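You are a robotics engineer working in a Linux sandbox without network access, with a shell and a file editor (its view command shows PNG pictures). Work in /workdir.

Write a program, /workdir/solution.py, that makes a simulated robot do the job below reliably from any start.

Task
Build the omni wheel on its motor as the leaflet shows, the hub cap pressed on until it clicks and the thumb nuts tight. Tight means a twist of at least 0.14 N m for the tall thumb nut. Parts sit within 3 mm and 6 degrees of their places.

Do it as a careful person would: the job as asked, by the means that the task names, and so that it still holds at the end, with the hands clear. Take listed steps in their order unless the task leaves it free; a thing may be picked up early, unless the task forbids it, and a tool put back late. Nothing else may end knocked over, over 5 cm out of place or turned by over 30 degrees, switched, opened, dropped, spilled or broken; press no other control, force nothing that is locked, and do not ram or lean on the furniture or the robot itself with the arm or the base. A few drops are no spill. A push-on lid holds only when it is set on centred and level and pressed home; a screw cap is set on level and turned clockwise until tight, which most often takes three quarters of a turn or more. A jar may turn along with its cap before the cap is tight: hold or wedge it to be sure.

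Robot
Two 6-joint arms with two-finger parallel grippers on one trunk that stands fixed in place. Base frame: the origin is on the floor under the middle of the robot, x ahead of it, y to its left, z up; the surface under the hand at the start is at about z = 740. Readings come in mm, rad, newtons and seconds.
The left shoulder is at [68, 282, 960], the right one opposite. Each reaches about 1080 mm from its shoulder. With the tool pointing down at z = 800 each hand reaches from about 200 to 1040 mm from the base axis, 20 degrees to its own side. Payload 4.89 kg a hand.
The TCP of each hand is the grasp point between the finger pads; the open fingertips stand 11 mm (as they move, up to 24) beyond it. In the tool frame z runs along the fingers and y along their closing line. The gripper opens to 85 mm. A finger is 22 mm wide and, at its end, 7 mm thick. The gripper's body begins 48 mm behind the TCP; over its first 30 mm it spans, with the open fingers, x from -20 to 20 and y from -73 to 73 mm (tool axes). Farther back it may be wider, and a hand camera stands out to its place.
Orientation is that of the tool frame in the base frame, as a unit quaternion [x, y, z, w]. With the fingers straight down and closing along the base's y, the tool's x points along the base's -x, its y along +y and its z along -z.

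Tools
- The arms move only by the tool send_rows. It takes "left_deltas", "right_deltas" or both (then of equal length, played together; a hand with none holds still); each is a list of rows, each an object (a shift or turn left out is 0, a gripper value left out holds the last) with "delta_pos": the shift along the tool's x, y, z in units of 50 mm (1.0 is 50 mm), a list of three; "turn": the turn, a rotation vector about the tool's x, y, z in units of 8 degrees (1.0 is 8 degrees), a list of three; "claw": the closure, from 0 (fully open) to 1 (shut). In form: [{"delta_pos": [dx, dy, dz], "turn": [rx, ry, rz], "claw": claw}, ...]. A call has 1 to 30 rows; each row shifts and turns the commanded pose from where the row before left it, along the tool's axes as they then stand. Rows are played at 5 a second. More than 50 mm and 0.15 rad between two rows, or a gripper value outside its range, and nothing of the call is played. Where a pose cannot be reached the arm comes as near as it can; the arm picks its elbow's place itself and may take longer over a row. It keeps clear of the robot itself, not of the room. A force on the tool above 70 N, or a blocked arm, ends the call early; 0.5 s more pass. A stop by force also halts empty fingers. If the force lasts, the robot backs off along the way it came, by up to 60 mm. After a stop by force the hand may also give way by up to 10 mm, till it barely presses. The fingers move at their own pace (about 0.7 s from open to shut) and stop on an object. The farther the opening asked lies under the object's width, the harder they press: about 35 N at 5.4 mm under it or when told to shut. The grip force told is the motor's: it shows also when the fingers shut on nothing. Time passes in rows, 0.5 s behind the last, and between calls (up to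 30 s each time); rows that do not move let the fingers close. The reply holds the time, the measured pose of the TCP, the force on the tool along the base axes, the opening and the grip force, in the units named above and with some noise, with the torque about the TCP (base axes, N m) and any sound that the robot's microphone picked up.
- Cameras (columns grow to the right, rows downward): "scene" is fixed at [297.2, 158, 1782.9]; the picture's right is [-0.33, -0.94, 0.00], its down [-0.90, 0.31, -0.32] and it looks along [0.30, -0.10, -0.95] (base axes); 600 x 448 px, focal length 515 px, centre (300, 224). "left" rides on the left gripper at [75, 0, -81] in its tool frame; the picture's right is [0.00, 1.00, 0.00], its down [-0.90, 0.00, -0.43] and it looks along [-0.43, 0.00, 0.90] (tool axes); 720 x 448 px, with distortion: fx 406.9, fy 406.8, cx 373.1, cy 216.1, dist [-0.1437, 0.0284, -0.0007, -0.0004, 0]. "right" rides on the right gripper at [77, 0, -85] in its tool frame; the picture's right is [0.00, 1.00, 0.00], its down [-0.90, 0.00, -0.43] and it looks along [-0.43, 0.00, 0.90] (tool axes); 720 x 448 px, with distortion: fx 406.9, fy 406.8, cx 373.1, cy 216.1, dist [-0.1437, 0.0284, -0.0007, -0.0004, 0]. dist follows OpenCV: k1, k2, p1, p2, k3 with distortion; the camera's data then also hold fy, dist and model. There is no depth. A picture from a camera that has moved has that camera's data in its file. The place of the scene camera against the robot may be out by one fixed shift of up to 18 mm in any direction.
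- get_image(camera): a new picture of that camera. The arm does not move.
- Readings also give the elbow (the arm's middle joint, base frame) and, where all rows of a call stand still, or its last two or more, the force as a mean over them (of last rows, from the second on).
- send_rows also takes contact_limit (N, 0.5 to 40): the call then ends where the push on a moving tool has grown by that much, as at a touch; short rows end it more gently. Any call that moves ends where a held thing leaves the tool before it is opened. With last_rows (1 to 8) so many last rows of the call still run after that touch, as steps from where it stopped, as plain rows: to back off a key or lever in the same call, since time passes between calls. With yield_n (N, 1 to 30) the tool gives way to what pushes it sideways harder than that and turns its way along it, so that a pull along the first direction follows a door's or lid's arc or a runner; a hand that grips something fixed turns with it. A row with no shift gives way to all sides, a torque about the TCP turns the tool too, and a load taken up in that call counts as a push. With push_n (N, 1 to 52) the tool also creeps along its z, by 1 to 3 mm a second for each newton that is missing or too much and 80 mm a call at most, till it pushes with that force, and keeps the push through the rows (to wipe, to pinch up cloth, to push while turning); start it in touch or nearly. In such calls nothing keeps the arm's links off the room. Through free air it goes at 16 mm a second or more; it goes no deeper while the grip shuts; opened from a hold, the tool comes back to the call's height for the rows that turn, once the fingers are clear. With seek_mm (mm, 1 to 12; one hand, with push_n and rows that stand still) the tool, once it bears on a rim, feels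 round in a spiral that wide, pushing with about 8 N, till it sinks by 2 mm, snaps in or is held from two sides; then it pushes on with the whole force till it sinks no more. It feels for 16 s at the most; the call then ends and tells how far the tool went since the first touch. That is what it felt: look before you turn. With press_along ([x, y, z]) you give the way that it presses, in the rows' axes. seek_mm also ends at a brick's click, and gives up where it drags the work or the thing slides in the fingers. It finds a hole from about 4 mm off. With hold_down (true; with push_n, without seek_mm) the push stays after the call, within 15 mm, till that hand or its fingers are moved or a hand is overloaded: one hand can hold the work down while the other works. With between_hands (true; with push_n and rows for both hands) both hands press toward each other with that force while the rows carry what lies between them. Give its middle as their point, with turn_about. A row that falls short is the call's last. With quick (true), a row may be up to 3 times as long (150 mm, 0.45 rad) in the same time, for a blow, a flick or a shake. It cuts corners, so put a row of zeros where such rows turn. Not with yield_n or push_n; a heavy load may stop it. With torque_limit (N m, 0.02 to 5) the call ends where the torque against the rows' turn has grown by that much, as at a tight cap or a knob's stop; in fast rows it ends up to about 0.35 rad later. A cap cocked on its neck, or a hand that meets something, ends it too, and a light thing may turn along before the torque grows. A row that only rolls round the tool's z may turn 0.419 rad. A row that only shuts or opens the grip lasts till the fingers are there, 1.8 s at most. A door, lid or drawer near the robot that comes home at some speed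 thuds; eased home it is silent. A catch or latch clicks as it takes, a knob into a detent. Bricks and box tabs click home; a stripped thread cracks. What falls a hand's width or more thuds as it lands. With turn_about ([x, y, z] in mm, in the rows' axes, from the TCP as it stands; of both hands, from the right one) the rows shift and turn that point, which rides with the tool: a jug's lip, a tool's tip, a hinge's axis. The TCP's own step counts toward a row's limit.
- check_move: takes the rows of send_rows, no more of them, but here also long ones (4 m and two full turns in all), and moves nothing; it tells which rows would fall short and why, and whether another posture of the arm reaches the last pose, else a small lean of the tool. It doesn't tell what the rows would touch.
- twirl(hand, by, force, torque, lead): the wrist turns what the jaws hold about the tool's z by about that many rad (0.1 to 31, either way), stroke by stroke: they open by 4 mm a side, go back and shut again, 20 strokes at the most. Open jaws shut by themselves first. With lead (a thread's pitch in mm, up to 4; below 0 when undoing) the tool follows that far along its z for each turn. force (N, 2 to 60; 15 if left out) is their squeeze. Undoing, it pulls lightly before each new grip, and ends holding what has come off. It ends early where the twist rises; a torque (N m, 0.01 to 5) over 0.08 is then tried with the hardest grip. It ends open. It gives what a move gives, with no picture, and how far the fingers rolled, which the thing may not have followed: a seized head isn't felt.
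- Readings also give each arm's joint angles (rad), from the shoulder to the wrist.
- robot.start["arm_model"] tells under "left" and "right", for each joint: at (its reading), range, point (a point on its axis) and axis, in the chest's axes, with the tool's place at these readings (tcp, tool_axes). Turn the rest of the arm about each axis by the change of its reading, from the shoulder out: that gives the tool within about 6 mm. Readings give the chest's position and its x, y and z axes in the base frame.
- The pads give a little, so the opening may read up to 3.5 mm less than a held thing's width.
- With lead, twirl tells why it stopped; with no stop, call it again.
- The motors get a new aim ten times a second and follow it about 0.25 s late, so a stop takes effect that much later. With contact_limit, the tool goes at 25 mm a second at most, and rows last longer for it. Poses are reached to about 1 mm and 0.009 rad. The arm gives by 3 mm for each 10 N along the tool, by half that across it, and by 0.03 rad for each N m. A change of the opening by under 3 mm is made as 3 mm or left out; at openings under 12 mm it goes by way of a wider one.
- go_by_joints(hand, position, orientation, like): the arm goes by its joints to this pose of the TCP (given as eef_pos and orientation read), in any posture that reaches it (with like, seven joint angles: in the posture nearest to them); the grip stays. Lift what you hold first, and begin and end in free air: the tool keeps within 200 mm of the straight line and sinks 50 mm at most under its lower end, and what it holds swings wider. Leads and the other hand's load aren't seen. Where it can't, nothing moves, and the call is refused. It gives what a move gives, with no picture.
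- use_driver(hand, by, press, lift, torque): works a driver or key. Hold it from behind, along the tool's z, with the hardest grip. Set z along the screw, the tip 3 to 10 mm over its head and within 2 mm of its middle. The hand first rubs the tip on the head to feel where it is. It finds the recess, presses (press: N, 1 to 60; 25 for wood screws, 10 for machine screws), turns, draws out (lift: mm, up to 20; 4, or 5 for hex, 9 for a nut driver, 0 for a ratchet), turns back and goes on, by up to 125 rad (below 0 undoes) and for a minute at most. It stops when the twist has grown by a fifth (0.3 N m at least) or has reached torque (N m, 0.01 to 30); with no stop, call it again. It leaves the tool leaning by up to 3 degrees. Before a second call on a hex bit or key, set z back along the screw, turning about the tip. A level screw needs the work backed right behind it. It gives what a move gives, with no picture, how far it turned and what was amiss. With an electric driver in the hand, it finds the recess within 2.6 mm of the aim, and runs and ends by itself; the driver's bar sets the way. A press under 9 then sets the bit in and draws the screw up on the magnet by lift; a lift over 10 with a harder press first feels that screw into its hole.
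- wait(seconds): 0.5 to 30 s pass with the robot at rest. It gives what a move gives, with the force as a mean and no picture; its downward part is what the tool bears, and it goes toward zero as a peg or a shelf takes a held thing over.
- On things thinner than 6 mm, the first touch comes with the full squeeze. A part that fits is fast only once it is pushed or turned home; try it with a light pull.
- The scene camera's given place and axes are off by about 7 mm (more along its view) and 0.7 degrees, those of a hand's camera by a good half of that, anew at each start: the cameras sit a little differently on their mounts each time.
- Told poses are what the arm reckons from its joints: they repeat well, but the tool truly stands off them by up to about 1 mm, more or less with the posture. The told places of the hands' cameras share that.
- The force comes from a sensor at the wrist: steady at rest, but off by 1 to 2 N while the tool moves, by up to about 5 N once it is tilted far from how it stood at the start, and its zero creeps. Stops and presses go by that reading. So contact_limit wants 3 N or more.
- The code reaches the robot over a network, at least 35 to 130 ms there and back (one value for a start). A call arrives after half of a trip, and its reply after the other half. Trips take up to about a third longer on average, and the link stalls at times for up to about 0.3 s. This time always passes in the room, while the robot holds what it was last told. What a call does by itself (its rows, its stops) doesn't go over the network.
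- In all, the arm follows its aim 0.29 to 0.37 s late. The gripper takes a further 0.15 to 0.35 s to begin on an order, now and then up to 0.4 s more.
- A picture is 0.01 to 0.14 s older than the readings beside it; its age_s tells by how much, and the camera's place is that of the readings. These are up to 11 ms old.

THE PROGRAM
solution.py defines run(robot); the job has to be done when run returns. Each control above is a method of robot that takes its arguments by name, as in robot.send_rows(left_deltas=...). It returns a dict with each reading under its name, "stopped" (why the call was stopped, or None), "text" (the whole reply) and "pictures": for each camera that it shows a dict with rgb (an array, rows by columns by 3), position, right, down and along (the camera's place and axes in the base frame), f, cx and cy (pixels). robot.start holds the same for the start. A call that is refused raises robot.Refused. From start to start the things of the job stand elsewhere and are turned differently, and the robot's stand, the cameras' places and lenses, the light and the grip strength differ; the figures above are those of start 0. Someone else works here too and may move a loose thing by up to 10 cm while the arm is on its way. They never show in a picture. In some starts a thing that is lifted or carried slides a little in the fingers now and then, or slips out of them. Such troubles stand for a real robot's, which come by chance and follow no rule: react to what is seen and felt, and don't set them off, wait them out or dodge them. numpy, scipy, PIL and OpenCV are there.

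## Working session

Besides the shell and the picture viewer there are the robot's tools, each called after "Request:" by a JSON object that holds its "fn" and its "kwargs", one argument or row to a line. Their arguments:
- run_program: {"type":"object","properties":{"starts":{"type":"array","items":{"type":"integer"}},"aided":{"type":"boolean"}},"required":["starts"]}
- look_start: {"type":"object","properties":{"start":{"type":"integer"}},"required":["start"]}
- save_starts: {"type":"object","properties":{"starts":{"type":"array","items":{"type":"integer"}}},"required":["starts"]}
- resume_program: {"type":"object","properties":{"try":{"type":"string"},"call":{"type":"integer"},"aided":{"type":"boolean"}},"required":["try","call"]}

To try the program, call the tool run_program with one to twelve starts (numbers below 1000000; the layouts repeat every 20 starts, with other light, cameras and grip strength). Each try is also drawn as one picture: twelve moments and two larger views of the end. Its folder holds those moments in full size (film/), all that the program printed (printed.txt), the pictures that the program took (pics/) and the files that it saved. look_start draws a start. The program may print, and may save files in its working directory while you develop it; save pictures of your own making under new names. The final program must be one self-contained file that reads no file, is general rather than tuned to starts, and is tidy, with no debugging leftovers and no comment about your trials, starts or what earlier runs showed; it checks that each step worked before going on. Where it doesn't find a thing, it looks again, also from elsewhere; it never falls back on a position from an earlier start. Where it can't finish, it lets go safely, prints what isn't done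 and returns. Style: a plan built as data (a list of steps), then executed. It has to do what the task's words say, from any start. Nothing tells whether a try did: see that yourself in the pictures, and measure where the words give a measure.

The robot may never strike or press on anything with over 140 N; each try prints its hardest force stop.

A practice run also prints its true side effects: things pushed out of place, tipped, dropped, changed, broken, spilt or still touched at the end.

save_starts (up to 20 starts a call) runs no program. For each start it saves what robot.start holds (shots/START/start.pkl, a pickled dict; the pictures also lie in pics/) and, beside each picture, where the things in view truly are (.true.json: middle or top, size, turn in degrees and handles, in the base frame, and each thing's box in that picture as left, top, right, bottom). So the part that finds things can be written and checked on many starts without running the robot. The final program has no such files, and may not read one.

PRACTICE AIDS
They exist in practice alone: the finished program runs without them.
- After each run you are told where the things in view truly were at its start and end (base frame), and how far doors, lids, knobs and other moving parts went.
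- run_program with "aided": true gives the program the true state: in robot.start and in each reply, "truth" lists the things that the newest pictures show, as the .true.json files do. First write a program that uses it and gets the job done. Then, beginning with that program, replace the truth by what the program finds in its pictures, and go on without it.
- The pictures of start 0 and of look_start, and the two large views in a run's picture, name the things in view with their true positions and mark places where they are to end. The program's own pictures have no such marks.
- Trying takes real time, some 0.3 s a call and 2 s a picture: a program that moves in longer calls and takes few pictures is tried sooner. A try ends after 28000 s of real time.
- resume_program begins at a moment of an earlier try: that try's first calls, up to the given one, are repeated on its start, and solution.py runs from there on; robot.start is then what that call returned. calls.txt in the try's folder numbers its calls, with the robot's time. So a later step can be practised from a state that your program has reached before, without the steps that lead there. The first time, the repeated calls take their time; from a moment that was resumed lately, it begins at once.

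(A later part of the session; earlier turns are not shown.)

```bash
cd /workdir && cat src/50_arm.py src/60_cell.py src/65_calibrate.py
```

```text
# ---------------------------------------------------------------- the arms

DOWN = turn(Y, 180)
LENS_SLANT = 25.5
LENS = shift(76, 0, -83) @ turn(Z, 90) @ turn(X, -LENS_SLANT)
OPEN, PAD_HALF = 85.0, 11.5
TOOL_LENGTH, WRIST_LINK, WRIST_OFFSET, WRIST_RADIUS, FULL_STRETCH = 242.0, 100.0, 133.0, 60.0, 815.0

# What a hand holds: the part's frame in the tool's frame is held, and it was taken at the tool frame origin.
Load = collections.namedtuple("Load", "kind grip held origin")
# spare is the room left to the arm's nearest limit, and yaw is counted on past half a turn as the wrist rolls.
Posture = collections.namedtuple("Posture", "spare stretch roll yaw wrist_joints")


class Trouble(Exception):
    """A try at a step went wrong; the step is begun anew from what can be seen."""


def pointing_down(point, yaw, pitch=0.0):
    """A tool frame with its camera behind the heading yaw, and the fingers swung ahead by pitch."""
    return upright(*point, yaw) @ turn(Y, -pitch) @ DOWN


def tool_lean(frame):
    return lean(frame @ DOWN)


def row_between(start, goal):
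    local = gap(np.eye(4), inverse(start) @ goal)
    return {"delta_pos": (local[:3] / 50).tolist(), "turn": (np.degrees(local[3:]) / 8).tolist()}


@functools.lru_cache(maxsize=None)
def hand_points(width):
    """Points all over the hand at this opening, in the tool's frame."""
    tip, half = fingertip(width), width / 2
    boxes = [((-PAD_HALF, half, tip - 38), (PAD_HALF, half + 8, tip), 4),
             ((-12, half + 5, tip - 42), (12, half + 13, tip - 6), 5),
             ((-19, 0, tip - 68), (19, half + 33, tip - 42.5), 10),
             ((-21, 0, -103), (21, 62 + half / 3.5, tip - 68), 14),
             ((-38, 0, -250), (38, 38, -100), 20),
             ((-57, 0, -122), (-30, 20, -82), 14),
             ((60, 0, -118), (99, 25, -82), 14)]
    grids = [itertools.product(*[np.linspace(a, b, int((b - a) / step) + 2) for a, b in zip(low, high)])
             for low, high, step in boxes]
    points = np.array(list(itertools.chain(*grids)))
    return np.concatenate([points, points * (1, -1, 1)])


class Arm:
    """One arm. aim is its commanded tool frame; mount and motor are what its camera has learnt."""

    def __init__(self, robot, readings, name):
        self.robot, self.readings, self.name = robot, readings, name
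        self.base = np.add(readings["chest position"], readings["arm_model"][name]["point"][0])
        self.side = np.sign(self.base[1])
        self.bias, self.mount, self.motor = np.zeros(3), np.eye(4), None
        self.aim, self.load, self.parked, self.sounds = self.frame, None, False, []

    @property
    def frame(self):
        frame = shift(*(self.readings[self.name + "_eef_pos"] + self.bias))
        frame[:3, :3] = Rotation.from_quat(self.readings[self.name + "_orientation"]).as_matrix()
        return frame

    @property
    def width(self):
        return self.readings[self.name + "_width"]

    def azimuth(self, point):
        return heading(np.subtract(point[:2], self.base[:2]))

    def posture(self, frame):
        wrist = frame[:3, 3] - TOOL_LENGTH * frame[:3, 2]
        distance = max(apart(wrist, self.base), WRIST_OFFSET)
        plane = self.azimuth(wrist) + self.side * np.degrees(np.arcsin(WRIST_OFFSET / distance))
        ahead, sideways = polar(1.0, plane), polar(1.0, plane + 90)
        link = unit(np.cross(frame[:3, 2], sideways))
        bend = 90 - abs(angle_between(frame[:3, 2], sideways) - 90)
        inner = wrist - WRIST_LINK * link
        stretch = np.hypot((inner - self.base) @ ahead, inner[2] - self.base[2])
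        roll = heading(-link @ frame[:3, :2])
        yaw = plane + roll + wrap(heading(frame[:3, 1]) - 90 - plane - roll)
        spare = min(FULL_STRETCH - stretch, stretch - 200, distance - 180, 2 * (160 - abs(roll)), 3 * (bend - 22))
        joints = np.array([wrist, inner, inner + self.side * WRIST_OFFSET * sideways])
        return Posture(spare, stretch, roll, yaw, joints)

    def body(self, frame, width):
        """Points all over the hand and the wrist at this tool frame."""
        shell = WRIST_RADIUS * np.array([X, -X, Y, -Y, -Z])
        wrist = (self.posture(frame).wrist_joints[:, None] + shell).reshape(-1, 3)
        return np.concatenate([carry(frame, hand_points(round(width))), wrist])

    def within_reach(self, frame):
        """The frame, drawn in as far as the arm's length demands."""
        for _ in range(25):
            if self.posture(frame).stretch > FULL_STRETCH - 3:
                frame = shift(*polar(-5.0, self.azimuth(frame[:3, 3]))) @ frame
        return frame

    def way(self, start, goal, pace):
        """Tool frames from start to goal, one row apart."""
        yaws = self.posture(start).yaw, self.posture(goal).yaw
        first, last = turn(Z, -yaws[0]) @ start, turn(Z, -yaws[1]) @ goal
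        tipping, stride = gap(first, last), goal[:3, 3] - start[:3, 3]
        swing = abs(yaws[1] - yaws[0]) + np.degrees(np.linalg.norm(tipping[3:]))
        count = max(1, int(np.ceil(max(np.linalg.norm(stride) / pace, swing / 7.5) - 0.02)))
        frames = []
        for share in np.linspace(0, 1, count + 1):
            frames.append(turn(Z, np.interp(share, (0, 1), yaws)) @ nudge(first, share * tipping))
            frames[-1][:3, 3] = start[:3, 3] + share * stride
        return frames

    def call(self, control, **arguments):
        """Works one of the robot's controls; gives why it was stopped, if it was."""
        reply = getattr(self.robot, control)(**arguments)
        self.readings.update(reply)
        self.sounds += re.findall(r"heard: (.*)", reply["text"])
        if reply["stopped"]:
            self.aim = self.frame
        if self.load and abs(self.width - self.load.grip.width) > 4.5:
            raise Trouble(f"the {self.load.kind.name} slipped")
        return reply["stopped"]

    def send(self, rows, **options):
        for first in range(0, len(rows), 30):
            stopped = self.call("send_rows", **{self.name + "_deltas": rows[first:first + 30]}, **options)
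            if stopped:
                return stopped
        return None

    def follow(self, goals, pace, rest=0, **options):
        rows, start = [], self.aim
        for goal in goals:
            way = self.way(self.aim, goal, pace)
            rows += [row_between(a, b) for a, b in zip(way, way[1:])]
            self.aim = goal
        self.parked = False
        stopped = self.send(rows + [{}] * rest, **options)
        miss = gap(self.aim, self.frame)
        if np.linalg.norm(miss[:3]) > 6:
            self.aim = self.frame
        elif np.linalg.norm(gap(start, self.aim)[:3]) > 40 and not options:
            self.aim = nudge(self.aim, 0.5 * miss)
        return stopped

    def move(self, *goals, pace=48.0):
        """Goes through these tool frames in free air."""
        stopped = self.follow(goals, pace, rest=1)
        if stopped:
            raise Trouble(stopped)
        if np.linalg.norm(gap(self.frame, goals[-1])[:3]) > 6:
            raise Trouble(f"the {self.name} arm fell short")

    def feel_down(self, depth, limit, pace):
        """Goes slowly down by depth; true if something pushed back with limit newtons first."""
        stopped = self.follow([raised(self.aim, -depth)], pace, contact_limit=limit)
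        if stopped and "as much as was asked" not in stopped:
            raise Trouble(stopped)
        return bool(stopped)

    def settle(self, goal, tolerance):
        """Goes to a nearby goal and nudges the tool until it reads within tolerance of it."""
        for gain in (1.0, 0.8, 0.8, 0.8, 0.8, 0.8, 0.8):
            miss = gap(self.frame, goal)
            if np.abs(miss[:3] @ goal[:3, :3]).max() <= tolerance and np.linalg.norm(miss[3:]) < 0.008:
                return
            self.move(nudge(self.aim, gain * miss), pace=8)

    def grip(self, width):
        self.send([{"claw": float(np.clip(1 - width / OPEN, 0, 1))}])

    def release(self):
        """Opens a little and draws the fingers up clear of what they held."""
        self.load = None
        self.grip(self.width + 7.5)
        self.move(raised(self.aim, 14), pace=7)

    def look(self):
        data = self.robot.get_image(camera=self.name)["pictures"][self.name]
        return Picture(data, self.frame, self.width, self.mount)


# ---------------------------------------------------------------- the work cell

CLUTTER = 50.0
STATIONS = [(x, y, TABLE) for y in (-300, -30, 240, 510) for x in (430, 720)]

# A place to look for a part; one that is astray may lie anyhow and on top of other things.
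Lead = collections.namedtuple("Lead", "point astray")


def roof(points, posts, margin):
    """The height of the posts, grown by margin, under each point."""
    x, y, radius, top = np.reshape(posts, (-1, 4)).T
    over = np.hypot(points[:, :1] - x, points[:, 1:2] - y) < radius + margin
    return np.where(over, top + margin, TABLE).max(axis=1, initial=TABLE)


class Cell:
    """The robot and all that is known of the table."""

    def __init__(self, robot):
        readings = dict(robot.start)
        self.robot = robot
        self.arms = {name: Arm(robot, readings, name) for name in ("left", "right")}
        self.motor = None
        self.back = WORK_AREA[1]  # the hands stay short of this x, and so of the leaflet
        self.overview, self.overview_shift = None, np.eye(4)
        self.leads = collections.defaultdict(list)
        self.filled = {}  # seat: the frame of its part on the motor, as it was seen
        self.begun = set()  # seats that may hold a part
        self.spurned = []  # grasps that failed

    def arms_for(self, point):
        """The arms, the better one first, for work between this point and the motor."""
        return sorted(self.arms.values(), key=lambda arm: max(apart(arm.base, point), apart(arm.base, self.motor)))

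    def seat_frame(self, arm, seat):
        return arm.motor @ (self.filled[seat.disc.seat] if seat.disc else np.eye(4)) @ seat.frame

    def screened(self, arm, shape, frame):
        """The shape at this frame, without the edges that other parts on the wheel or in the hand hide."""
        parts = [(seat.kind, arm.motor @ place) for seat, place in self.filled.items()]
        parts += [(arm.load.kind, arm.frame @ arm.load.held)] if arm.load else []
        return shape.behind(Screen(kind.shape, inverse(frame) @ other) for kind, other in parts
                            if np.linalg.norm(other[:3, 3] - frame[:3, 3]) > 10)

    def posts(self):
        """Upright cylinders (x, y, radius, top) that cover the motor and all that is on it."""
        if self.motor is None:
            return [(0, 0, 2000, TABLE + SHAFT_TOP)]
        own = [((0, 0, PLATE_TOP), 66), ((0, 0, FLANGE_TOP), 44), ((0, 0, SHAFT_TOP), 6)]
        own += [(polar(70.0, angle, 16.0), 18) for angle in (45, 135, 225, 315)]
        own += [(polar(STUD_RING, angle, STUD_TOP), 3) for angle in STUD_ANGLES]
        tops = carry(self.motor, [top for top, _ in own])
        posts = [(x, y, radius, z) for (x, y, z), (_, radius) in zip(tops, own)]
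        for seat in self.begun:
            if seat in self.filled or not seat.disc:
                posts += seat.kind.posts(self.motor @ self.filled.get(seat, seat.frame))
        return posts

    def hides(self, eye, point):
        """Whether the wheel stands between the eye and a point on the table."""
        if self.motor is None or apart(point, self.motor) < RIM + 5:
            return False
        sight = point + np.arange(25, 400, 8)[:, None] * unit(eye - point)
        return bool((sight[:, 2] < roof(sight, self.posts(), 8)).any())

    def clear(self, points, posts, margin, spot, clutter=CLUTTER, trust=0.0):
        """Whether the points keep off the posts, the table, unknown clutter round the spot, and the back.

        Within trust of the spot there is known to be room beyond the back.
        """
        away = np.hypot(*(points[:, :2] - spot[:2]).T)
        ground = TABLE + np.clip(0.6 * (away - 40), 0.5, clutter)
        wall = TABLE + 5 * (points[:, 0] - self.back) * (away > trust)
        return bool((points[:, 2] > np.max([ground, wall, roof(points, posts, margin)], axis=0)).all())

    def travel(self, arm, goal):
        """Goes straight up, low over all that is on the way, and straight down to the goal."""
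        for other in self.arms.values():
            if other is not arm:
                self.park(other)
        self.cross(arm, goal)

    def cross(self, arm, goal):
        way, posts, heights = arm.way(arm.aim, goal, 42), self.posts(), []
        for frame in way:
            points = arm.body(frame, arm.width)
            if arm.load:
                points = np.concatenate([points, carry(frame @ arm.load.held, arm.load.kind.hull)])
            needed = np.maximum(roof(points, posts, 22) - 10, TABLE + CLUTTER)
            heights.append(frame[2, 3] + (needed - points[:, 2]).max())
        heights = ndimage.maximum_filter1d(heights, 3, mode="nearest")
        way = [arm.within_reach(raised(frame, max(0.0, height - frame[2, 3]))) for frame, height in zip(way, heights)]
        arm.move(way[0], *way, way[-1], goal)

    def park(self, arm):
        if not arm.parked:
            self.cross(arm, pointing_down((400, 560 * arm.side, TABLE + 280), 0))
            arm.parked = True

    def view(self, arm, point, yaw, distance, slant=LENS_SLANT, unlike=None):
        """A picture of the point, from as near to the wish as the arm, the room and the sight allow.

        With unlike, it is taken from quite another direction than that picture.
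        """
        point, posts = np.asarray(point, float), self.posts()
        changes = itertools.product(range(-180, 180, 20), (0, -10, 10, 20, 30), (0, 40, 90))
        for swing, tip, retreat in sorted(changes, key=lambda change: np.abs(change) @ (0.4, 1, 0.3)):
            frame = pointing_down((0, 0, 0), yaw + swing, slant + tip - LENS_SLANT)
            frame[:3, 3] = point - carry(frame @ LENS, (distance + retreat) * Z)
            eye = (frame @ LENS)[:3, 3]
            if unlike is not None and angle_between(eye - point, unlike.eye - point) < 28:
                continue
            if (arm.posture(frame).spare > 5 and not self.hides(eye, point)
                    and self.clear(arm.body(frame, OPEN) - 10 * Z, posts, 5, point)):
                self.travel(arm, frame)
                if arm.width < OPEN - 4:
                    arm.grip(OPEN)
                return arm.look()
        raise Trouble(f"the {arm.name} hand cannot look there")

    def look_over(self):
        """Takes the fixed camera's picture of the table, with both arms out of the way."""
        for arm in self.arms.values():
            self.park(arm)
        self.overview = Picture(self.robot.get_image(camera="scene")["pictures"]["scene"])
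        self.overview.frame = self.overview_shift @ self.overview.told
        return self.overview

    def free_spot(self, arm):
        """A bare stretch of table between the motor and this arm."""
        view = Overhead(self.look_over(), WORK_AREA, TABLE)
        bare = view.valid & (np.abs(view.grey - cv2.GaussianBlur(view.grey, (0, 0), 6)) < 0.07)
        bare &= (np.abs(view.grey - 1) < 0.25) & (np.ptp(view.rgb, axis=-1) < 0.2)
        room = ndimage.distance_transform_edt(np.pad(cv2.medianBlur(bare.astype(np.uint8), 3), 1))[1:-1, 1:-1]
        places = view.place(np.moveaxis(np.indices(room.shape), 0, -1))
        wish = self.motor[:2, 3] + 220 * unit(arm.base[:2] - self.motor[:2, 3])
        score = np.minimum(room, 90) - 0.15 * np.linalg.norm(places - wish, axis=-1)
        score[np.linalg.norm(places - self.motor[:2, 3], axis=-1) < 170] = -np.inf
        return np.r_[places.reshape(-1, 2)[score.argmax()], TABLE]


# ---------------------------------------------------------------- finding the motor

def motor_in(picture, window):
    level, free = (20, 20, 20, 0.1, 0.1, 10), (20, 20, 20, 5, 5, 10)
    for spot in spot_motor(picture, window):
        frames = [spot @ turn(Z, yaw) for yaw in range(-45, 45, 5)]
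        for reaches, keep in ((WIDE[:3], 3), (WIDE, 1)):
            frames = [fit([picture], MOTOR, frame, level, reaches) for frame in frames]
            frames = sorted(frames, key=lambda frame: -agreement([picture], MOTOR, frame))[:keep]
        frame = fit([picture], MOTOR, frames[0], free)
        if agreement([picture], MOTOR, frame) > 0.6:
            return frame
    return None


def hand_eye(pictures, seen):
    """The camera's offset from its told place, and the motor's frame, from several sightings."""
    local = [inverse(picture.frame) @ frame for picture, frame in zip(pictures, seen)]
    noise = np.array([0.25, 0.25, 0.3, 0.004, 0.004, 0.002])

    def unpack(values):
        return nudge(np.eye(4), values[:6]), upright(*values[6:])

    def misses(values):
        mount, motor = unpack(values)
        gaps = [gap(picture.told @ mount @ frame, motor) / noise for picture, frame in zip(pictures, local)]
        return np.r_[np.ravel(gaps), (values[8] - TABLE) / 0.3, values[:3] / 15, values[3:6] / 0.03]

    first = np.r_[np.zeros(6), seen[0][:3, 3], heading(seen[0][:3, 0])]
    return unpack(optimize.least_squares(misses, first, loss="soft_l1", x_scale="jac").x)


def reading_bias(pictures):
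    """The level offset between the told camera places and the told tool places."""
    rows = np.concatenate([np.c_[picture.tool[:3, :3], np.eye(3)[:, :2]] for picture in pictures])
    offsets = np.concatenate([picture.told[:3, 3] - picture.tool[:3, 3] for picture in pictures])
    return np.r_[np.linalg.lstsq(rows, offsets, rcond=None)[0][3:], 0.0]


def survey(cell):
    """Finds the motor, and how far back the parts lie."""
    overview = cell.look_over()
    discs = [spot for disc in DISCS for spot in disc.spot(overview, WORK_AREA, TABLE)[:1]]
    spots = [spot[:3, 3] for spot in spot_motor(overview, WORK_AREA)]
    for point in spots + STATIONS:
        arm = min(cell.arms.values(), key=lambda arm: apart(arm.base, point))
        motor = motor_in(cell.view(arm, point + FLANGE_TOP * Z, 0, 310, 20), window_about(point, 200))
        if motor is not None:
            break
    else:
        raise Trouble("the motor is not to be seen")
    for spot in spots:
        if apart(spot, motor) < 45:
            cell.overview_shift = shift(*(motor[:2, 3] - spot[:2]))
    overview.frame = cell.overview_shift @ overview.told
    cell.motor = upright(*motor[:2, 3], TABLE, heading(motor[:3, 0]))
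    cell.back = max([(cell.overview_shift @ disc)[0, 3] + RIM for disc in discs] + [motor[0, 3] + 2 * RIM])
    for kind in DISCS + (ROLLER, CAP):
        cell.leads[kind] = leads_in_overview(cell, kind)
    note("motor", cell.motor, "shift", cell.overview_shift[:2, 3], "back", cell.back, {k.name: len(v) for k, v in cell.leads.items()})


def calibrate(cell, name):
    """Learns how the hand's camera sits, and where the studs stand, by looking at the motor from all round."""
    arm, pictures, seen = cell.arms[name], [], []
    for yaw, slant, distance in ((0, 20, 310), (-85, 25, 235), (0, 42, 245), (85, 25, 235), (40, 12, 225)):
        picture = cell.view(arm, cell.motor[:3, 3] + FLANGE_TOP * Z, -arm.side * yaw, distance, slant)
        frame = motor_in(picture, window_about(cell.motor[:3, 3], 110))
        if frame is not None:
            pictures.append(picture)
            seen.append(frame @ turn(Z, 90 * np.round(wrap(heading(cell.motor[:3, 0]) - heading(frame[:3, 0])) / 90)))
    if len(pictures) < 4:
        raise Trouble("the motor was lost from sight")
    arm.mount, motor = hand_eye(pictures, seen)
    for picture in pictures:
        picture.frame = picture.told @ arm.mount
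    if agreement(pictures, MOTOR, motor) < 0.6:
        raise Trouble("the sightings of the motor do not agree")
    angle = max(range(-60, 60, 2), key=lambda angle: agreement(pictures[1:], STUDS, motor @ turn(Z, angle), 2.0))
    motor = fit(pictures, STUDS, motor @ turn(Z, angle), (0.02, 0.02, 0.02, 0.01, 0.01, 3), (3, 2, 2))
    for other in cell.arms.values():
        if other.motor is not None:
            motor = motor @ turn(Z, 120 * np.round(wrap(heading(other.motor[:3, 0]) - heading(motor[:3, 0])) / 120))
    bias = reading_bias(pictures)
    arm.bias, arm.aim = arm.bias + bias, shift(*bias) @ arm.aim
    cell.motor = arm.motor = motor
    note(arm.name, "mount", arm.mount, "motor", motor, "bias", bias, [agreement([p], MOTOR, motor) for p in pictures])
```

```bash
cd /workdir && cat src/70_fetch.py
```

```text
# ---------------------------------------------------------------- finding a loose part

def leads_in_overview(cell, kind):
    """Where the fixed camera saw parts of that kind; those near the motor go first, while the wheel is low."""
    points = [spot[:3, 3] for spot in kind.spot(cell.overview, WORK_AREA, TABLE)]
    if kind.round:
        points.sort(key=lambda point: (min(apart(point, cell.motor), 150), point[1]))
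    if cell.filled:
        points = [point for point in points if apart(point, cell.motor) > RIM + 5
                  and not cell.hides(cell.overview.eye, point)]
    return [Lead(point, False) for point in points]


def leads_from_above(cell, kind, point, yaw):
    """Where a hand's camera, from high above the point, sees parts of that kind."""
    arm = min(cell.arms.values(), key=lambda arm: apart(arm.base, point))
    picture = cell.view(arm, point, yaw, 370, 20)
    frames = recognise(picture, kind, WORK_AREA, least=0.5)
    note("sweep", point, [(f[:2, 3].round(), round(agreement([picture], kind.shape, f), 2)) for f in frames])
    return [Lead(frame[:3, 3], False) for frame in frames if apart(frame, cell.motor) > RIM]


def search(cell, kind):
    """Gives leads: the remembered ones, those of a new overview, and those of a sweep over the table."""
    leads = cell.leads[kind]

    def used_up(more):
        leads.extend(more)
        while leads:
            yield leads.pop(0)

    yield from used_up([])
    if kind is not NUT:
        cell.look_over()
        yield from used_up(leads_in_overview(cell, kind))
    round_wheel = [(carry(cell.motor, polar(130.0, angle)), angle + 180) for angle in (-90, 180, 90, 0)]
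    stations = [(np.array(station), 0) for station in STATIONS]
    for point, yaw in stations[:4] + round_wheel + stations[4:]:
        yield from used_up(leads_from_above(cell, kind, point, yaw))
    cell.look_over()
    doubtful = leads_in_overview(cell, kind) + [Lead(cell.motor[:3, 3] + FLANGE_TOP * Z, True)]
    yield from used_up(lead._replace(astray=True) for lead in doubtful)


def floors_near(cell, point):
    """The heights at which a part that has gone astray near this point may lie."""
    floors = [TABLE, TABLE + 12, TABLE + 26]
    if apart(point, cell.motor) < 180:
        top = max([FLANGE_TOP] + [cell.filled[disc.seat][2, 3] + disc.face
                                  for disc in DISCS if disc.seat in cell.filled])
        floors += list(TABLE + np.arange(top - 15, SHAFT_TOP, 15))
    return floors


def look_again(cell, arm, kind, first, frame, distance):
    """The part's frame from this picture and a second one from another side; None if they don't bear it out."""
    point = frame[:3, 3]
    second = cell.view(arm, point, arm.azimuth(point), distance, unlike=first)
    sight = unit(point - first.eye)
    axes = sight, unit(np.cross(sight, point - second.eye))
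    frames = [fit([first, second], kind.shape, slide(second, kind.shape, guess, 10, axes)[1],
                  (5, 5, 5, 10, 10, 10), (4, 3, 2, 2, 2)) for guess in (frame, frame @ FLIP)]
    frame = max(frames, key=lambda frame: agreement([first, second], kind.shape, frame))
    shares = [agreement([picture], kind.shape, frame) for picture in (first, second)]
    note("two views", frame, heading(frame[:3, 2]), shares, [agreement([first, second], kind.shape, f) for f in frames])
    return frame if min(shares) > 0.55 and np.mean(shares) > 0.65 else None


def examine(cell, arm, kind, lead):
    """Looks closely at a lead. Gives the frame of the nearest loose part and posts for its neighbours, or None."""
    point, distance = lead.point, 185 + 0.6 * kind.size[0]
    floors = floors_near(cell, point) if lead.astray else (TABLE,)
    seated = [arm.motor @ frame for seat, frame in cell.filled.items() if seat.kind is kind]
    for attempt in range(3):
        picture = cell.view(arm, point, arm.azimuth(point), distance + 60 * (lead.astray and not attempt))
        frames = [frame for frame in recognise(picture, kind, window_about(point, 140), floors, 0.55)
                  if all(off_sight(picture, frame, other) > 5 for other in seated)]
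        note("examine", kind.name, point, lead.astray, [(f[:3, 3].round(1), round(agreement([picture], kind.shape, f), 2)) for f in frames])
        if not frames:
            return None
        frame, *others = sorted(frames, key=lambda frame: apart(frame, point))
        centred, point = apart(frame, point) < 35, frame[:3, 3]
        if not centred:
            continue
        if kind is NUT or not kind.rests_on_table(frame) or agreement([picture], kind.shape, frame) < 0.8:
            frame = look_again(cell, arm, kind, picture, frame, distance)
        if frame is not None:
            return frame, [post for other in others for post in kind.posts(other)]
    return None


# ---------------------------------------------------------------- choosing a grasp

# The part is taken at the tool frame grasp and let go at the tool frame place.
Route = collections.namedtuple("Route", "effort grip grasp place")


def squared(frame):
    """A lying round part's frame, spun about its axis so that its x points down."""
    return frame if standing(frame) else frame @ turn(Z, heading(-frame[2, :2]))


def grasps_of(kind, frame, grips):
    """Gives each grip and tool frame that takes the part with the fingertips clear of what it rests on."""
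    pitches = (0, 15, -15, 25, -25, 30, -30, 35, -35, 45, -45) if kind.round else (0, 3, 6, 10)
    for grip in grips:
        stand = frame @ shift(z=grip.at)
        if not standing(frame):
            stand, room, yaws = stand @ turn(Y, -90), kind.size[0], (90, 270) if grip.ends else (0, 180)
        elif not grip.ends:
            stand, room = stand if frame[2, 2] > 0 else stand @ FLIP, grip.half
            yaws = range(0, 360, 20 if kind.round else 60)
        else:
            continue
        for yaw, pitch in itertools.product(yaws, pitches):
            sine, cosine = np.sin(np.radians(pitch)), np.cos(np.radians(pitch))
            offset = 0 if grip.ends else 6 * sine
            beyond = min(grip.beyond, (room - 1.2 - (PAD_HALF - abs(offset)) * abs(sine)) / cosine)
            yield grip, stand @ pointing_down((0, 0, 0), yaw, pitch) @ shift(-offset, 0, beyond - fingertip(grip.width))


def effort(arm, frame):
    """How awkward this tool frame is for the arm; without end where it is out of reach."""
    posture = arm.posture(frame)
    if posture.spare < 1:
        return np.inf
    pointing_home = max(0, -frame[0, 2])
    return (tool_lean(frame) / 12) ** 2 + abs(posture.roll) / 40 + max(0, 2 - posture.spare / 15) + 5 * pointing_home


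def plan_route(cell, arm, kind, frame, neighbours, grips, goals, most_lean, clutter=CLUTTER):
    """The easiest way with room to spare to take the part from its frame to one of the goals, or None."""
    options = []
    for grip, grasp in grasps_of(kind, frame, grips):
        failures = sum(np.linalg.norm(gap(grasp, other) * np.repeat([1, 25], 3)) < 8 for other in cell.spurned)
        camera_over_part = grasp[2, 0] > 0.2
        options.append((effort(arm, grasp) + 15 * failures + 4 * camera_over_part, grip, grasp))
    posts, best = cell.posts(), Route(np.inf, None, None, None)
    posts += [(x, y, radius - 3.5, top - 3) for x, y, radius, top in neighbours]
    for margin, penalty in ((7, 0), (2.5, 10)):

        def roomy(tool, grip, spot, clutter):
            return cell.clear(arm.body(tool, grip.opening), posts, margin, spot[:3, 3], clutter, trust=90)

        for cost, grip, grasp in sorted(options, key=lambda option: option[0]):
            if cost + penalty >= best.effort or not roomy(grasp, grip, frame, CLUTTER):
                continue
            for goal in goals:
                place = goal @ inverse(frame) @ grasp
                total = cost + penalty + effort(arm, place) if tool_lean(place) <= most_lean else np.inf
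                if total < best.effort and (tool_lean(place) < 12 or roomy(place, grip, goal, clutter)):
                    best = Route(total, grip, grasp, place)
    return best if best.grip else None


# ---------------------------------------------------------------- taking and putting down

def come_down(cell, arm, grasp, opening):
    """Brings the open fingers down round a thing, feeling for anything in their way."""
    arm.grip(opening)
    cell.travel(arm, raised(grasp, 32))
    if not arm.feel_down(27, 6, pace=5):
        arm.settle(raised(grasp, 5), 0.7)
        arm.feel_down(arm.frame[2, 3] - grasp[2, 3], 6, pace=1.5)
    note("at grasp", gap(arm.frame, grasp)[:3], arm.readings[arm.name + "_ft_force"])
    if abs(arm.frame[2, 3] - grasp[2, 3]) > 2:
        raise Trouble("the fingers met something on their way down")


def take(cell, arm, kind, frame, route):
    grip = route.grip
    note("route", route.effort, "grasp", route.grasp, "place", route.place, "lean", tool_lean(route.grasp), tool_lean(route.place))
    cell.spurned.append(route.grasp)
    come_down(cell, arm, route.grasp, grip.opening)
    arm.grip(0)
    note("gripped", arm.width, arm.readings[arm.name + "_grasp_force"], arm.readings[arm.name + "_ft_force"])
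    if not grip.width - 3.5 < arm.width < grip.width + 1.5:
        raise Trouble(f"the fingers did not get hold of the {kind.name}")
    cell.spurned.pop()
    held = inverse(arm.frame) @ frame
    arm.load = Load(kind, grip, shift(y=-carry(held, grip.at * Z)[1]) @ held, arm.frame)
    arm.move(raised(arm.aim, 16), pace=8)


def put_down(cell, arm, place):
    """Sets the load down on the table and keeps a lead to it."""
    kind, point = arm.load.kind, (place @ arm.load.held)[:3, 3]
    cell.travel(arm, raised(place, 24))
    arm.feel_down(30, 4, pace=2)
    arm.release()
    cell.leads[kind].insert(0, Lead(point, True))


def relay(cell, arm, kind, frame, neighbours):
    """Moves a part that cannot be seated from where it lies to a bare spot, turned for an easy grasp."""
    spot = cell.free_spot(arm)
    goals = [upright(*spot, arm.azimuth(spot) + 180 + swing) @ rest @ twin for swing in (0, -40, 40)
             for rest in kind.rests if lean(rest) < 135 for twin in kind.twins]
    route = plan_route(cell, arm, kind, frame, neighbours, kind.grips, goals, 50, clutter=15)
    note("relay to", spot, route is not None)
    if route:
        take(cell, arm, kind, frame, route)
        put_down(cell, arm, route.place)
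    return route is not None


def fetch(cell, seat):
    """Finds a part for the seat and picks it up. Gives the arm and the tool frame that seats the part."""
    kind, relays = seat.kind, 0
    for lead in search(cell, kind):
        for arm in cell.arms_for(lead.point):
            sighting = examine(cell, arm, kind, lead) if apart(arm.base, lead.point) < 1050 else None
            if sighting is None:
                break
            frame, neighbours = squared(sighting[0]), sighting[1]
            goals = [cell.seat_frame(arm, seat) @ twin for twin in kind.twins]
            route = plan_route(cell, arm, kind, frame, neighbours, kind.grips[:1], goals, seat.lean)
            try:
                if route:
                    take(cell, arm, kind, frame, route)
                    return arm, route.place
                relays += 1
                if relays <= 4 and relay(cell, arm, kind, frame, neighbours):
                    break
            except Trouble:
                cell.leads[kind].insert(0, Lead(frame[:3, 3], True))
                raise
    raise Trouble(f"no {kind.name} to be had")
```

```bash
cd /workdir && cat src/80_steps.py src/90_plan.py; cat debug.py main_s.py mkres.py ed.py
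```

```text
# ---------------------------------------------------------------- seating a part

WIGGLES = ((0, 0), (0, 0), (1.2, 0), (-1.2, 0), (0, 0.9), (0, -0.9), (2.4, 0), (-2.4, 0))


def review_load(arm, picture):
    """Measures how the part sits in the fingers; true if it has slid since it was last known."""
    kind, expected, axes = arm.load.kind, picture.tool @ arm.load.held, picture.tool[:3, :3]
    near = fit([picture], kind.shape, expected, (1, 0.5, 0.1, 0.3, 0.3, 0.3), (4, 3, 2, 2), axes)
    guesses = [expected, slide(picture, kind.shape, expected, 10, axes.T[1:])[1]]
    slack = (3, 0.5, 3, 0.5, 10, 0.5) if kind.round else (9, 9, 9, 9, 9, 9)
    far = max((fit([picture], kind.shape, guess, slack, WIDE, axes) for guess in guesses),
              key=lambda frame: agreement([picture], kind.shape, frame))
    shares = [agreement([picture], kind.shape, frame) for frame in (near, far)]
    slid = shares[1] > shares[0] + 0.12 or np.linalg.norm(gap(expected, near)[:3]) > 1.6
    note("in hand", slid, shares, "near", in_axes(gap(expected, near), axes), "far", in_axes(gap(expected, far), axes), "width", arm.width)
    if max(shares) < 0.5:
        raise Trouble(f"the {kind.name} is not to be seen in the fingers")
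    arm.load = arm.load._replace(held=inverse(picture.tool) @ (far if slid or not kind.round else near))
    return slid


def wheel_shift(cell, arm, picture):
    """How far the picture shows the wheel off its known place; it makes up for the arm's own error there."""
    disc = [disc for disc in DISCS if disc.seat in cell.filled][-1]
    known = arm.motor @ cell.filled[disc.seat]
    shape = cell.screened(arm, disc.shape, known)
    frame = fit([picture], shape, known, (1, 1, 0.1, 0.05, 0.05, 0.5), (4, 3, 2, 2))
    note("wheel", inverse(known) @ frame, agreement([picture], shape, frame))
    return frame @ inverse(known) if agreement([picture], shape, frame) > 0.55 else np.eye(4)


def aligned(place, load, target):
    """The tool frame nearest to place that brings the load to the target."""
    frame = place @ load.held
    step = min((gap(frame, target @ twin) for twin in load.kind.twins), key=lambda step: np.linalg.norm(step[3:]))
    if load.kind.round:
        step[3:] -= frame[:3, 2] * (frame[:3, 2] @ step[3:])
    return nudge(frame, step) @ inverse(load.held)


def insert(cell, arm, seat, place):
    """Carries the load over its seat, lowers it by touch, and lets go once it is all the way in."""
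    kind, hover = seat.kind, seat.entry + 12
    cell.travel(arm, raised(place, hover))
    for ahead, aside in WIGGLES:
        picture = arm.look()
        if review_load(arm, picture) and kind is NUT:
            raise Trouble("the thumb nut slid in the fingers")
        error = wheel_shift(cell, arm, picture) if kind.round else np.eye(4)
        goal = aligned(place, arm.load, error @ cell.seat_frame(arm, seat))
        if tool_lean(goal) > seat.lean + 4:
            raise Trouble(f"the {kind.name} sits askew in the fingers")
        goal = shift(*polar(ahead, heading(goal[:3, 1]) - 90) + aside * goal[:3, 1]) @ goal
        arm.settle(raised(goal, seat.entry + 2), 0.45)
        note("settled", gap(raised(goal, seat.entry + 2), arm.frame)[:3] @ goal[:3, :3])
        cell.begun.add(seat)
        limit, pace = (4, 1) if kind.round else (12, 2)
        hit = arm.feel_down(arm.frame[2, 3] - goal[2, 3] + 0.8, limit, pace)
        height = arm.frame[2, 3] - goal[2, 3]
        note("down", hit, gap(goal, arm.frame)[:3], arm.readings[arm.name + "_ft_force"])
        if height < seat.play[1]:
            arm.release()
            return
        arm.move(raised(arm.aim, hover - height), pace=8)
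    raise Trouble(f"the {kind.name} does not go in")


def shows_seated(cell, arm, seat, picture):
    """Whether the picture shows a part in the seat. If so, its frame is noted."""
    expected, (low, high) = cell.seat_frame(arm, seat), seat.play
    shape = cell.screened(arm, seat.kind.shape, expected)
    slack = (0.2, 0.2, 5, 2, 2, 2) if seat.kind.round else (5, 5, 5, 3, 3, 3)
    frames = [fit([picture], shape, raised(expected, rise), slack, (4, 3, 2, 2, 2)) for rise in np.arange(0, low, -3)]
    frame = max(frames, key=lambda frame: agreement([picture], shape, frame))
    seated = (agreement([picture], shape, frame) > 0.6 and apart(frame, expected) < 1.8
              and low - 1 < frame[2, 3] - expected[2, 3] < high + 1
              and angle_between(frame[:3, 2], expected[:3, 2]) < 5)
    note("seated", seat.kind.name, seated, gap(expected, frame)[:3], angle_between(frame[:3, 2], expected[:3, 2]), agreement([picture], shape, frame))
    if seated:
        cell.filled[seat] = inverse(arm.motor) @ frame
    return seated


def inspect(cell, arm, seat):
    """Looks at the seat, from a second side if need be; true if its part is in it."""
    cell.filled.pop(seat, None)
    kind, picture = seat.kind, None
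    point = cell.seat_frame(arm, seat)[:3, 3]
    yaw = arm.posture(arm.aim).yaw if kind is ROLLER else arm.azimuth(point)
    distance, slant = 180 + 0.8 * kind.size[0], 40 if kind in (CAP, NUT) else LENS_SLANT
    for _ in range(2):
        picture = cell.view(arm, point, yaw, distance, slant, unlike=picture)
        if shows_seated(cell, arm, seat, picture):
            return True
    return False


# ---------------------------------------------------------------- the steps

TIGHT = 0.2  # N m


def wheel_arm(cell):
    return cell.arms_for(cell.motor)[0]


def fill(cell, seat):
    """Puts a part into the seat, unless one is found there."""
    if seat in cell.begun and inspect(cell, wheel_arm(cell), seat):
        return
    cell.begun.discard(seat)
    arm, place = fetch(cell, seat)
    insert(cell, arm, seat, place)
    if not inspect(cell, arm, seat):
        cell.leads[seat.kind].insert(0, Lead(cell.seat_frame(arm, seat)[:3, 3], True))
        raise Trouble(f"the {seat.kind.name} does not sit right")


def check_rollers(cell, disc):
    """Looks that all of the disc's pockets are still filled, and fills those that are not."""
    arm = wheel_arm(cell)
    point = cell.seat_frame(arm, disc.seat)[:3, 3] + disc.face * Z
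    picture = cell.view(arm, point, arm.azimuth(point), 230, 15)
    for seat in [seat for seat in disc.pockets if not shows_seated(cell, arm, seat, picture)]:
        fill(cell, seat)


def cover(cell, disc, lower):
    """Lays a disc on the rollers of the lower one, once these are all in place."""
    if disc.seat in cell.begun and inspect(cell, wheel_arm(cell), disc.seat):
        return
    if not any(lead.astray for lead in cell.leads[disc]) or disc.seat in cell.begun:
        check_rollers(cell, lower)
    fill(cell, disc.seat)


def press_cap(cell):
    """Pushes the cap on with the shut fingers, harder each time, until it clicks."""
    if CAP_SEAT not in cell.filled:
        fill(cell, CAP_SEAT)
    arm = wheel_arm(cell)
    top = cell.seat_frame(arm, CAP_SEAT)[:3, 3] + CAP_HALF * Z
    over = pointing_down(top + (fingertip(0) + 6) * Z, arm.azimuth(top))
    cell.travel(arm, raised(over, 10))
    arm.grip(0)
    arm.sounds.clear()
    for force in (25, 33, 40):
        arm.settle(over, 0.7)
        hit = arm.feel_down(22, force, pace=1)
        note("press", force, hit, gap(over, arm.frame)[:3], arm.sounds)
        if re.search("snap|click", " ".join(arm.sounds)):
            break
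    clicked = re.search("snap|click", " ".join(arm.sounds))
    arm.move(raised(over, 10), pace=8)
    if not inspect(cell, arm, CAP_SEAT):
        raise Trouble("the hub cap is not on the shaft")
    if not clicked and cell.filled[CAP_SEAT][2, 3] > CAP_SEAT.frame[2, 3] + 0.7:
        raise Trouble("the hub cap did not click")


def tighten(cell, seat):
    """Spins a nut down its stud from above, with the fingertips clear of the cap, until it takes the twist."""
    if seat not in cell.filled:
        fill(cell, seat)
    arm = wheel_arm(cell)
    stud = cell.seat_frame(arm, seat)[:3, 3]
    point = np.r_[stud[:2], cell.seat_frame(arm, CAP_SEAT)[2, 3] + CAP_HALF + 2 + fingertip(2 * HEAD_RADIUS)]
    come_down(cell, arm, pointing_down(point, arm.azimuth(point) + 40), 31)
    for _ in range(6):
        stopped = arm.call("twirl", hand=arm.name, by=31, force=15, torque=TIGHT, lead=1.0)
        note("twirl", stopped, arm.frame[:3, 3] - point, arm.posture(arm.frame).roll, arm.width, arm.readings[arm.name + "_joint angles"][-1])
        arm.aim = arm.frame
        if stopped:
            break
        arm.settle(pointing_down(point, arm.posture(arm.aim).yaw), 0.7)
    arm.follow([raised(arm.aim, 20)], 7)
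    if not inspect(cell, arm, seat):
        cell.leads[NUT].insert(0, Lead(stud, True))
        raise Trouble("the thumb nut is not on its stud")
    gap_under = cell.filled[seat][2, 3] - NUT_HALF - cell.filled[BLUE.seat][2, 3] - BLUE.face
    note("gap under", gap_under, arm.sounds)
    if "rose to the torque" not in (stopped or "") or gap_under > 2:
        raise Trouble("the thumb nut is not tight")


def withdraw(cell):
    for arm in cell.arms.values():
        cell.park(arm)


# ---------------------------------------------------------------- the plan

Step = collections.namedtuple("Step", "title action arguments")

PLAN = [
    Step("find the motor", survey, ()),
    Step("learn the right camera", calibrate, ("right",)),
    Step("learn the left camera", calibrate, ("left",)),
    Step("lay the green disc", fill, (GREEN.seat,)),
    *[Step(f"lay lower roller {n}", fill, (seat,)) for n, seat in enumerate(GREEN.pockets, 1)],
    Step("lay the white disc", cover, (WHITE, GREEN)),
    *[Step(f"lay upper roller {n}", fill, (seat,)) for n, seat in enumerate(WHITE.pockets, 1)],
    Step("lay the blue disc", cover, (BLUE, WHITE)),
    Step("set the hub cap on", fill, (CAP_SEAT,)),
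    Step("press the hub cap home", press_cap, ()),
    *[step for n, seat in enumerate(NUT_SEATS, 1) for step in (
        Step(f"set thumb nut {n} on", fill, (seat,)),
        Step(f"tighten thumb nut {n}", tighten, (seat,)))],
    *[Step(f"check that thumb nut {n} is still tight", tighten, (seat,)) for n, seat in enumerate(NUT_SEATS[:-1], 1)],
    Step("take the hands away", withdraw, ()),
]
TRIES = 7


def empty_hands(cell):
    """Puts back what is still held, and keeps a lead to what has fallen."""
    for arm in cell.arms.values():
        load, arm.load = arm.load, None
        if load:
            arm.grip(0)
            if abs(arm.width - load.grip.width) < 4 or (load.kind.round and arm.width > 5):
                arm.load = load._replace(grip=load.grip._replace(width=arm.width))
                put_down(cell, arm, load.origin)
                continue
            below = (arm.frame @ load.held)[:3, 3]
            below[2] = roof(below[None], cell.posts(), 10)[0]
            cell.leads[load.kind].insert(0, Lead(below, True))
        if arm.width < OPEN - 10:
            arm.grip(arm.width + 8)


def attempt(cell, step, tries):
    """Tries a step until it works, emptying the hands after each failure; false if it never does."""
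    for _ in range(tries):
        try:
            step.action(cell, *step.arguments)
            return True
        except (Trouble, cell.robot.Refused) as trouble:
            print(f"{step.title}: {trouble}")
            note("!! TROUBLE", step.title, trouble)
            if step.action is not empty_hands:
                attempt(cell, Step("empty the hands", empty_hands, ()), 3)
    return False


def run(robot):
    cell = Cell(robot)
    undone = list(PLAN)
    while undone and attempt(cell, undone[0], TRIES):
        undone.pop(0)
    if undone:
        attempt(cell, PLAN[-1], 2)
        print("Not done: " + "; ".join(step.title for step in undone[:-1] or undone))
    else:
        print("The wheel is built.")


import pickle, time, traceback
np.set_printoptions(precision=2,suppress=True,linewidth=250,legacy='1.25')
DBG={'n':0,'shots':[], 't0':time.time(),'t':0,'truth':None}
def in_axes(g,axes): return np.r_[g[:3]@axes,np.degrees(g[3:])@axes]
def note(*a):
    out=[]
    for v in a:
        if isinstance(v,np.ndarray) and v.shape==(4,4): v=np.r_[v[:3,3],Rotation.from_matrix(v[:3,:3]).as_euler('xyz',degrees=True)]
        elif isinstance(v,(list,tuple)) and len(v) and all(isinstance(x,(float,np.floating)) for x in v): v=np.array(v)
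        elif isinstance(v,(float,np.floating)): v=round(float(v),2)
        out.append(str(v).replace('array',''))
    print(f"[c{DBG['n']} p{len(DBG['shots'])-1} t{DBG['t']:.0f}]",*out)
class Spy:
    def __init__(s,r): s.r=r; s.start=r.start; s.Refused=r.Refused
    def __getattr__(s,name):
        f=getattr(s.r,name)
        def g(**k):
            DBG['n']+=1; rep=f(**k); DBG['t']=rep.get('time',DBG['t'])
            if name=='get_image': DBG['truth']=rep.get('truth')
            else:
                snd=[l for l in rep['text'].split('\n') if not re.match(r'(time|left_|right_|chest|left joints|right joints)',l)]
                if snd: note('   >>',name,' | '.join(snd)[:400].replace('the force on the tool changed by as much as was asked; the commanded pose now lies on the row\'s line, as far along as the tool got','touch'))
            return rep
        return g
_Pinit=Picture.__init__
def _init(self,data,tool=None,width=None,mount=np.eye(4)):
    _Pinit(self,data,tool,width,mount)
    d=dict(data); d['rgb']=cv2.imencode('.png',np.asarray(data['rgb']))[1]; d['truth']=DBG['truth']
    DBG['shots'].append((d,tool,width,mount,DBG['n']))
Picture.__init__=_init
def dump():
    pickle.dump(DBG['shots'],open('shots.pkl','wb'))
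    print('real time',round(time.time()-DBG['t0']),'cpu',round(time.process_time()))
def _named():
    N={'ROLLER':ROLLER,'CAP':CAP,'NUT':NUT,'CAP_SEAT':CAP_SEAT}
    for i,s in enumerate(NUT_SEATS): N[f'N{i}']=s
    for d in DISCS:
        N[d.name]=d; N[d.name+'s']=d.seat
        for i,s in enumerate(d.pockets): N[d.name+str(i)]=s
    return N
def _enc(v):
    for k,o in _named().items():
        if v is o: return '@'+k
    if isinstance(v,Lead): return ('LEAD',v.point,v.astray)
    if isinstance(v,dict): return {_enc(k):_enc(x) for k,x in v.items()}
    if isinstance(v,(list,set)): return type(v)(_enc(x) for x in v)
    return v
def _dec(v):
    if isinstance(v,str) and v[:1]=='@': return _named()[v[1:]]
    if isinstance(v,tuple) and len(v)==3 and isinstance(v[0],str) and v[0]=='LEAD': return Lead(*v[1:])
    if isinstance(v,dict): return {_dec(k):_dec(x) for k,x in v.items()}
    if isinstance(v,(list,set)): return type(v)(_dec(x) for x in v)
    return v
def checkpoint(cell,title):
    st={'arms':{n:{k:v for k,v in a.__dict__.items() if k not in('robot','readings')} for n,a in cell.arms.items()},
        'readings':{k:v for k,v in cell.arms['left'].readings.items() if k not in('pictures','truth')},'title':title,
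        'cell':{k:v for k,v in cell.__dict__.items() if k not in('robot','arms','overview')}}
    DBG.setdefault('ck',{})[DBG['n']]=pickle.dumps(_enc(st)); note('== next:',title)
    pickle.dump(DBG['ck'],open('ck.pkl','wb'))
def restore(robot,blob,n):
    import base64
    st=_dec(pickle.loads(base64.b64decode(blob)))
    spy=Spy(robot); spy.start=dict(st['readings']); spy.start.update({k:v for k,v in robot.start.items() if k!='pictures'})
    cell=Cell(spy); leads=cell.leads; cell.__dict__.update(st['cell']); leads.update(cell.leads); cell.leads=leads
    for n_,d in st['arms'].items(): cell.arms[n_].__dict__.update(d)
    DBG['n']=n
    return cell,st['title']
def run(robot):
    if 'BLOB' in globals():
        cell,title=restore(robot,BLOB,NCALL); steps=PLAN[[s.title for s in PLAN].index(title):]
    else: cell,steps=Cell(Spy(robot)),PLAN
    try:
        if 'custom' in globals(): steps=custom(cell,steps)
        for step in steps:
            checkpoint(cell,step.title)
            if not attempt(cell,step,globals().get('DTRIES',4)): note('GAVE UP',step.title); attempt(cell,PLAN[-1],2); break
        else: note('ALL DONE')
    except Exception: print(traceback.format_exc())
    dump()
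def custom(cell,steps):
    out=[]
    for s in steps:
        if 'roller' in s.title and s.title[-1] not in '12' or 'upper' in s.title: continue
        if s.action is cover: s=Step(s.title,fill,(s.arguments[0].seat,))
        out.append(s)
    return out
import sys,glob,pickle,base64,os
run,n,main=sys.argv[1],int(sys.argv[2]),sys.argv[3]
d=[x for x in sorted(glob.glob('/workdir/runs/*')) if os.path.basename(x).startswith(run)][0]
ck=pickle.load(open(d+'/ck.pkl','rb'))
open('/workdir/tmp/main_r.py','w').write('BLOB=%r\nNCALL=%d\n'%(base64.b64encode(ck[n]),n)+open(main).read())
os.system('sh /workdir/mk.sh tmp/main_r.py'); print(os.path.basename(d),n)
def sub(path,a,b,count=1):
    import glob
    path=glob.glob('/workdir/src/'+path+'*')[0] if '.' not in path else path
    s=open(path).read()
    assert a in s,(path,a)
    open(path,'w').write(s.replace(a,b,count))
```

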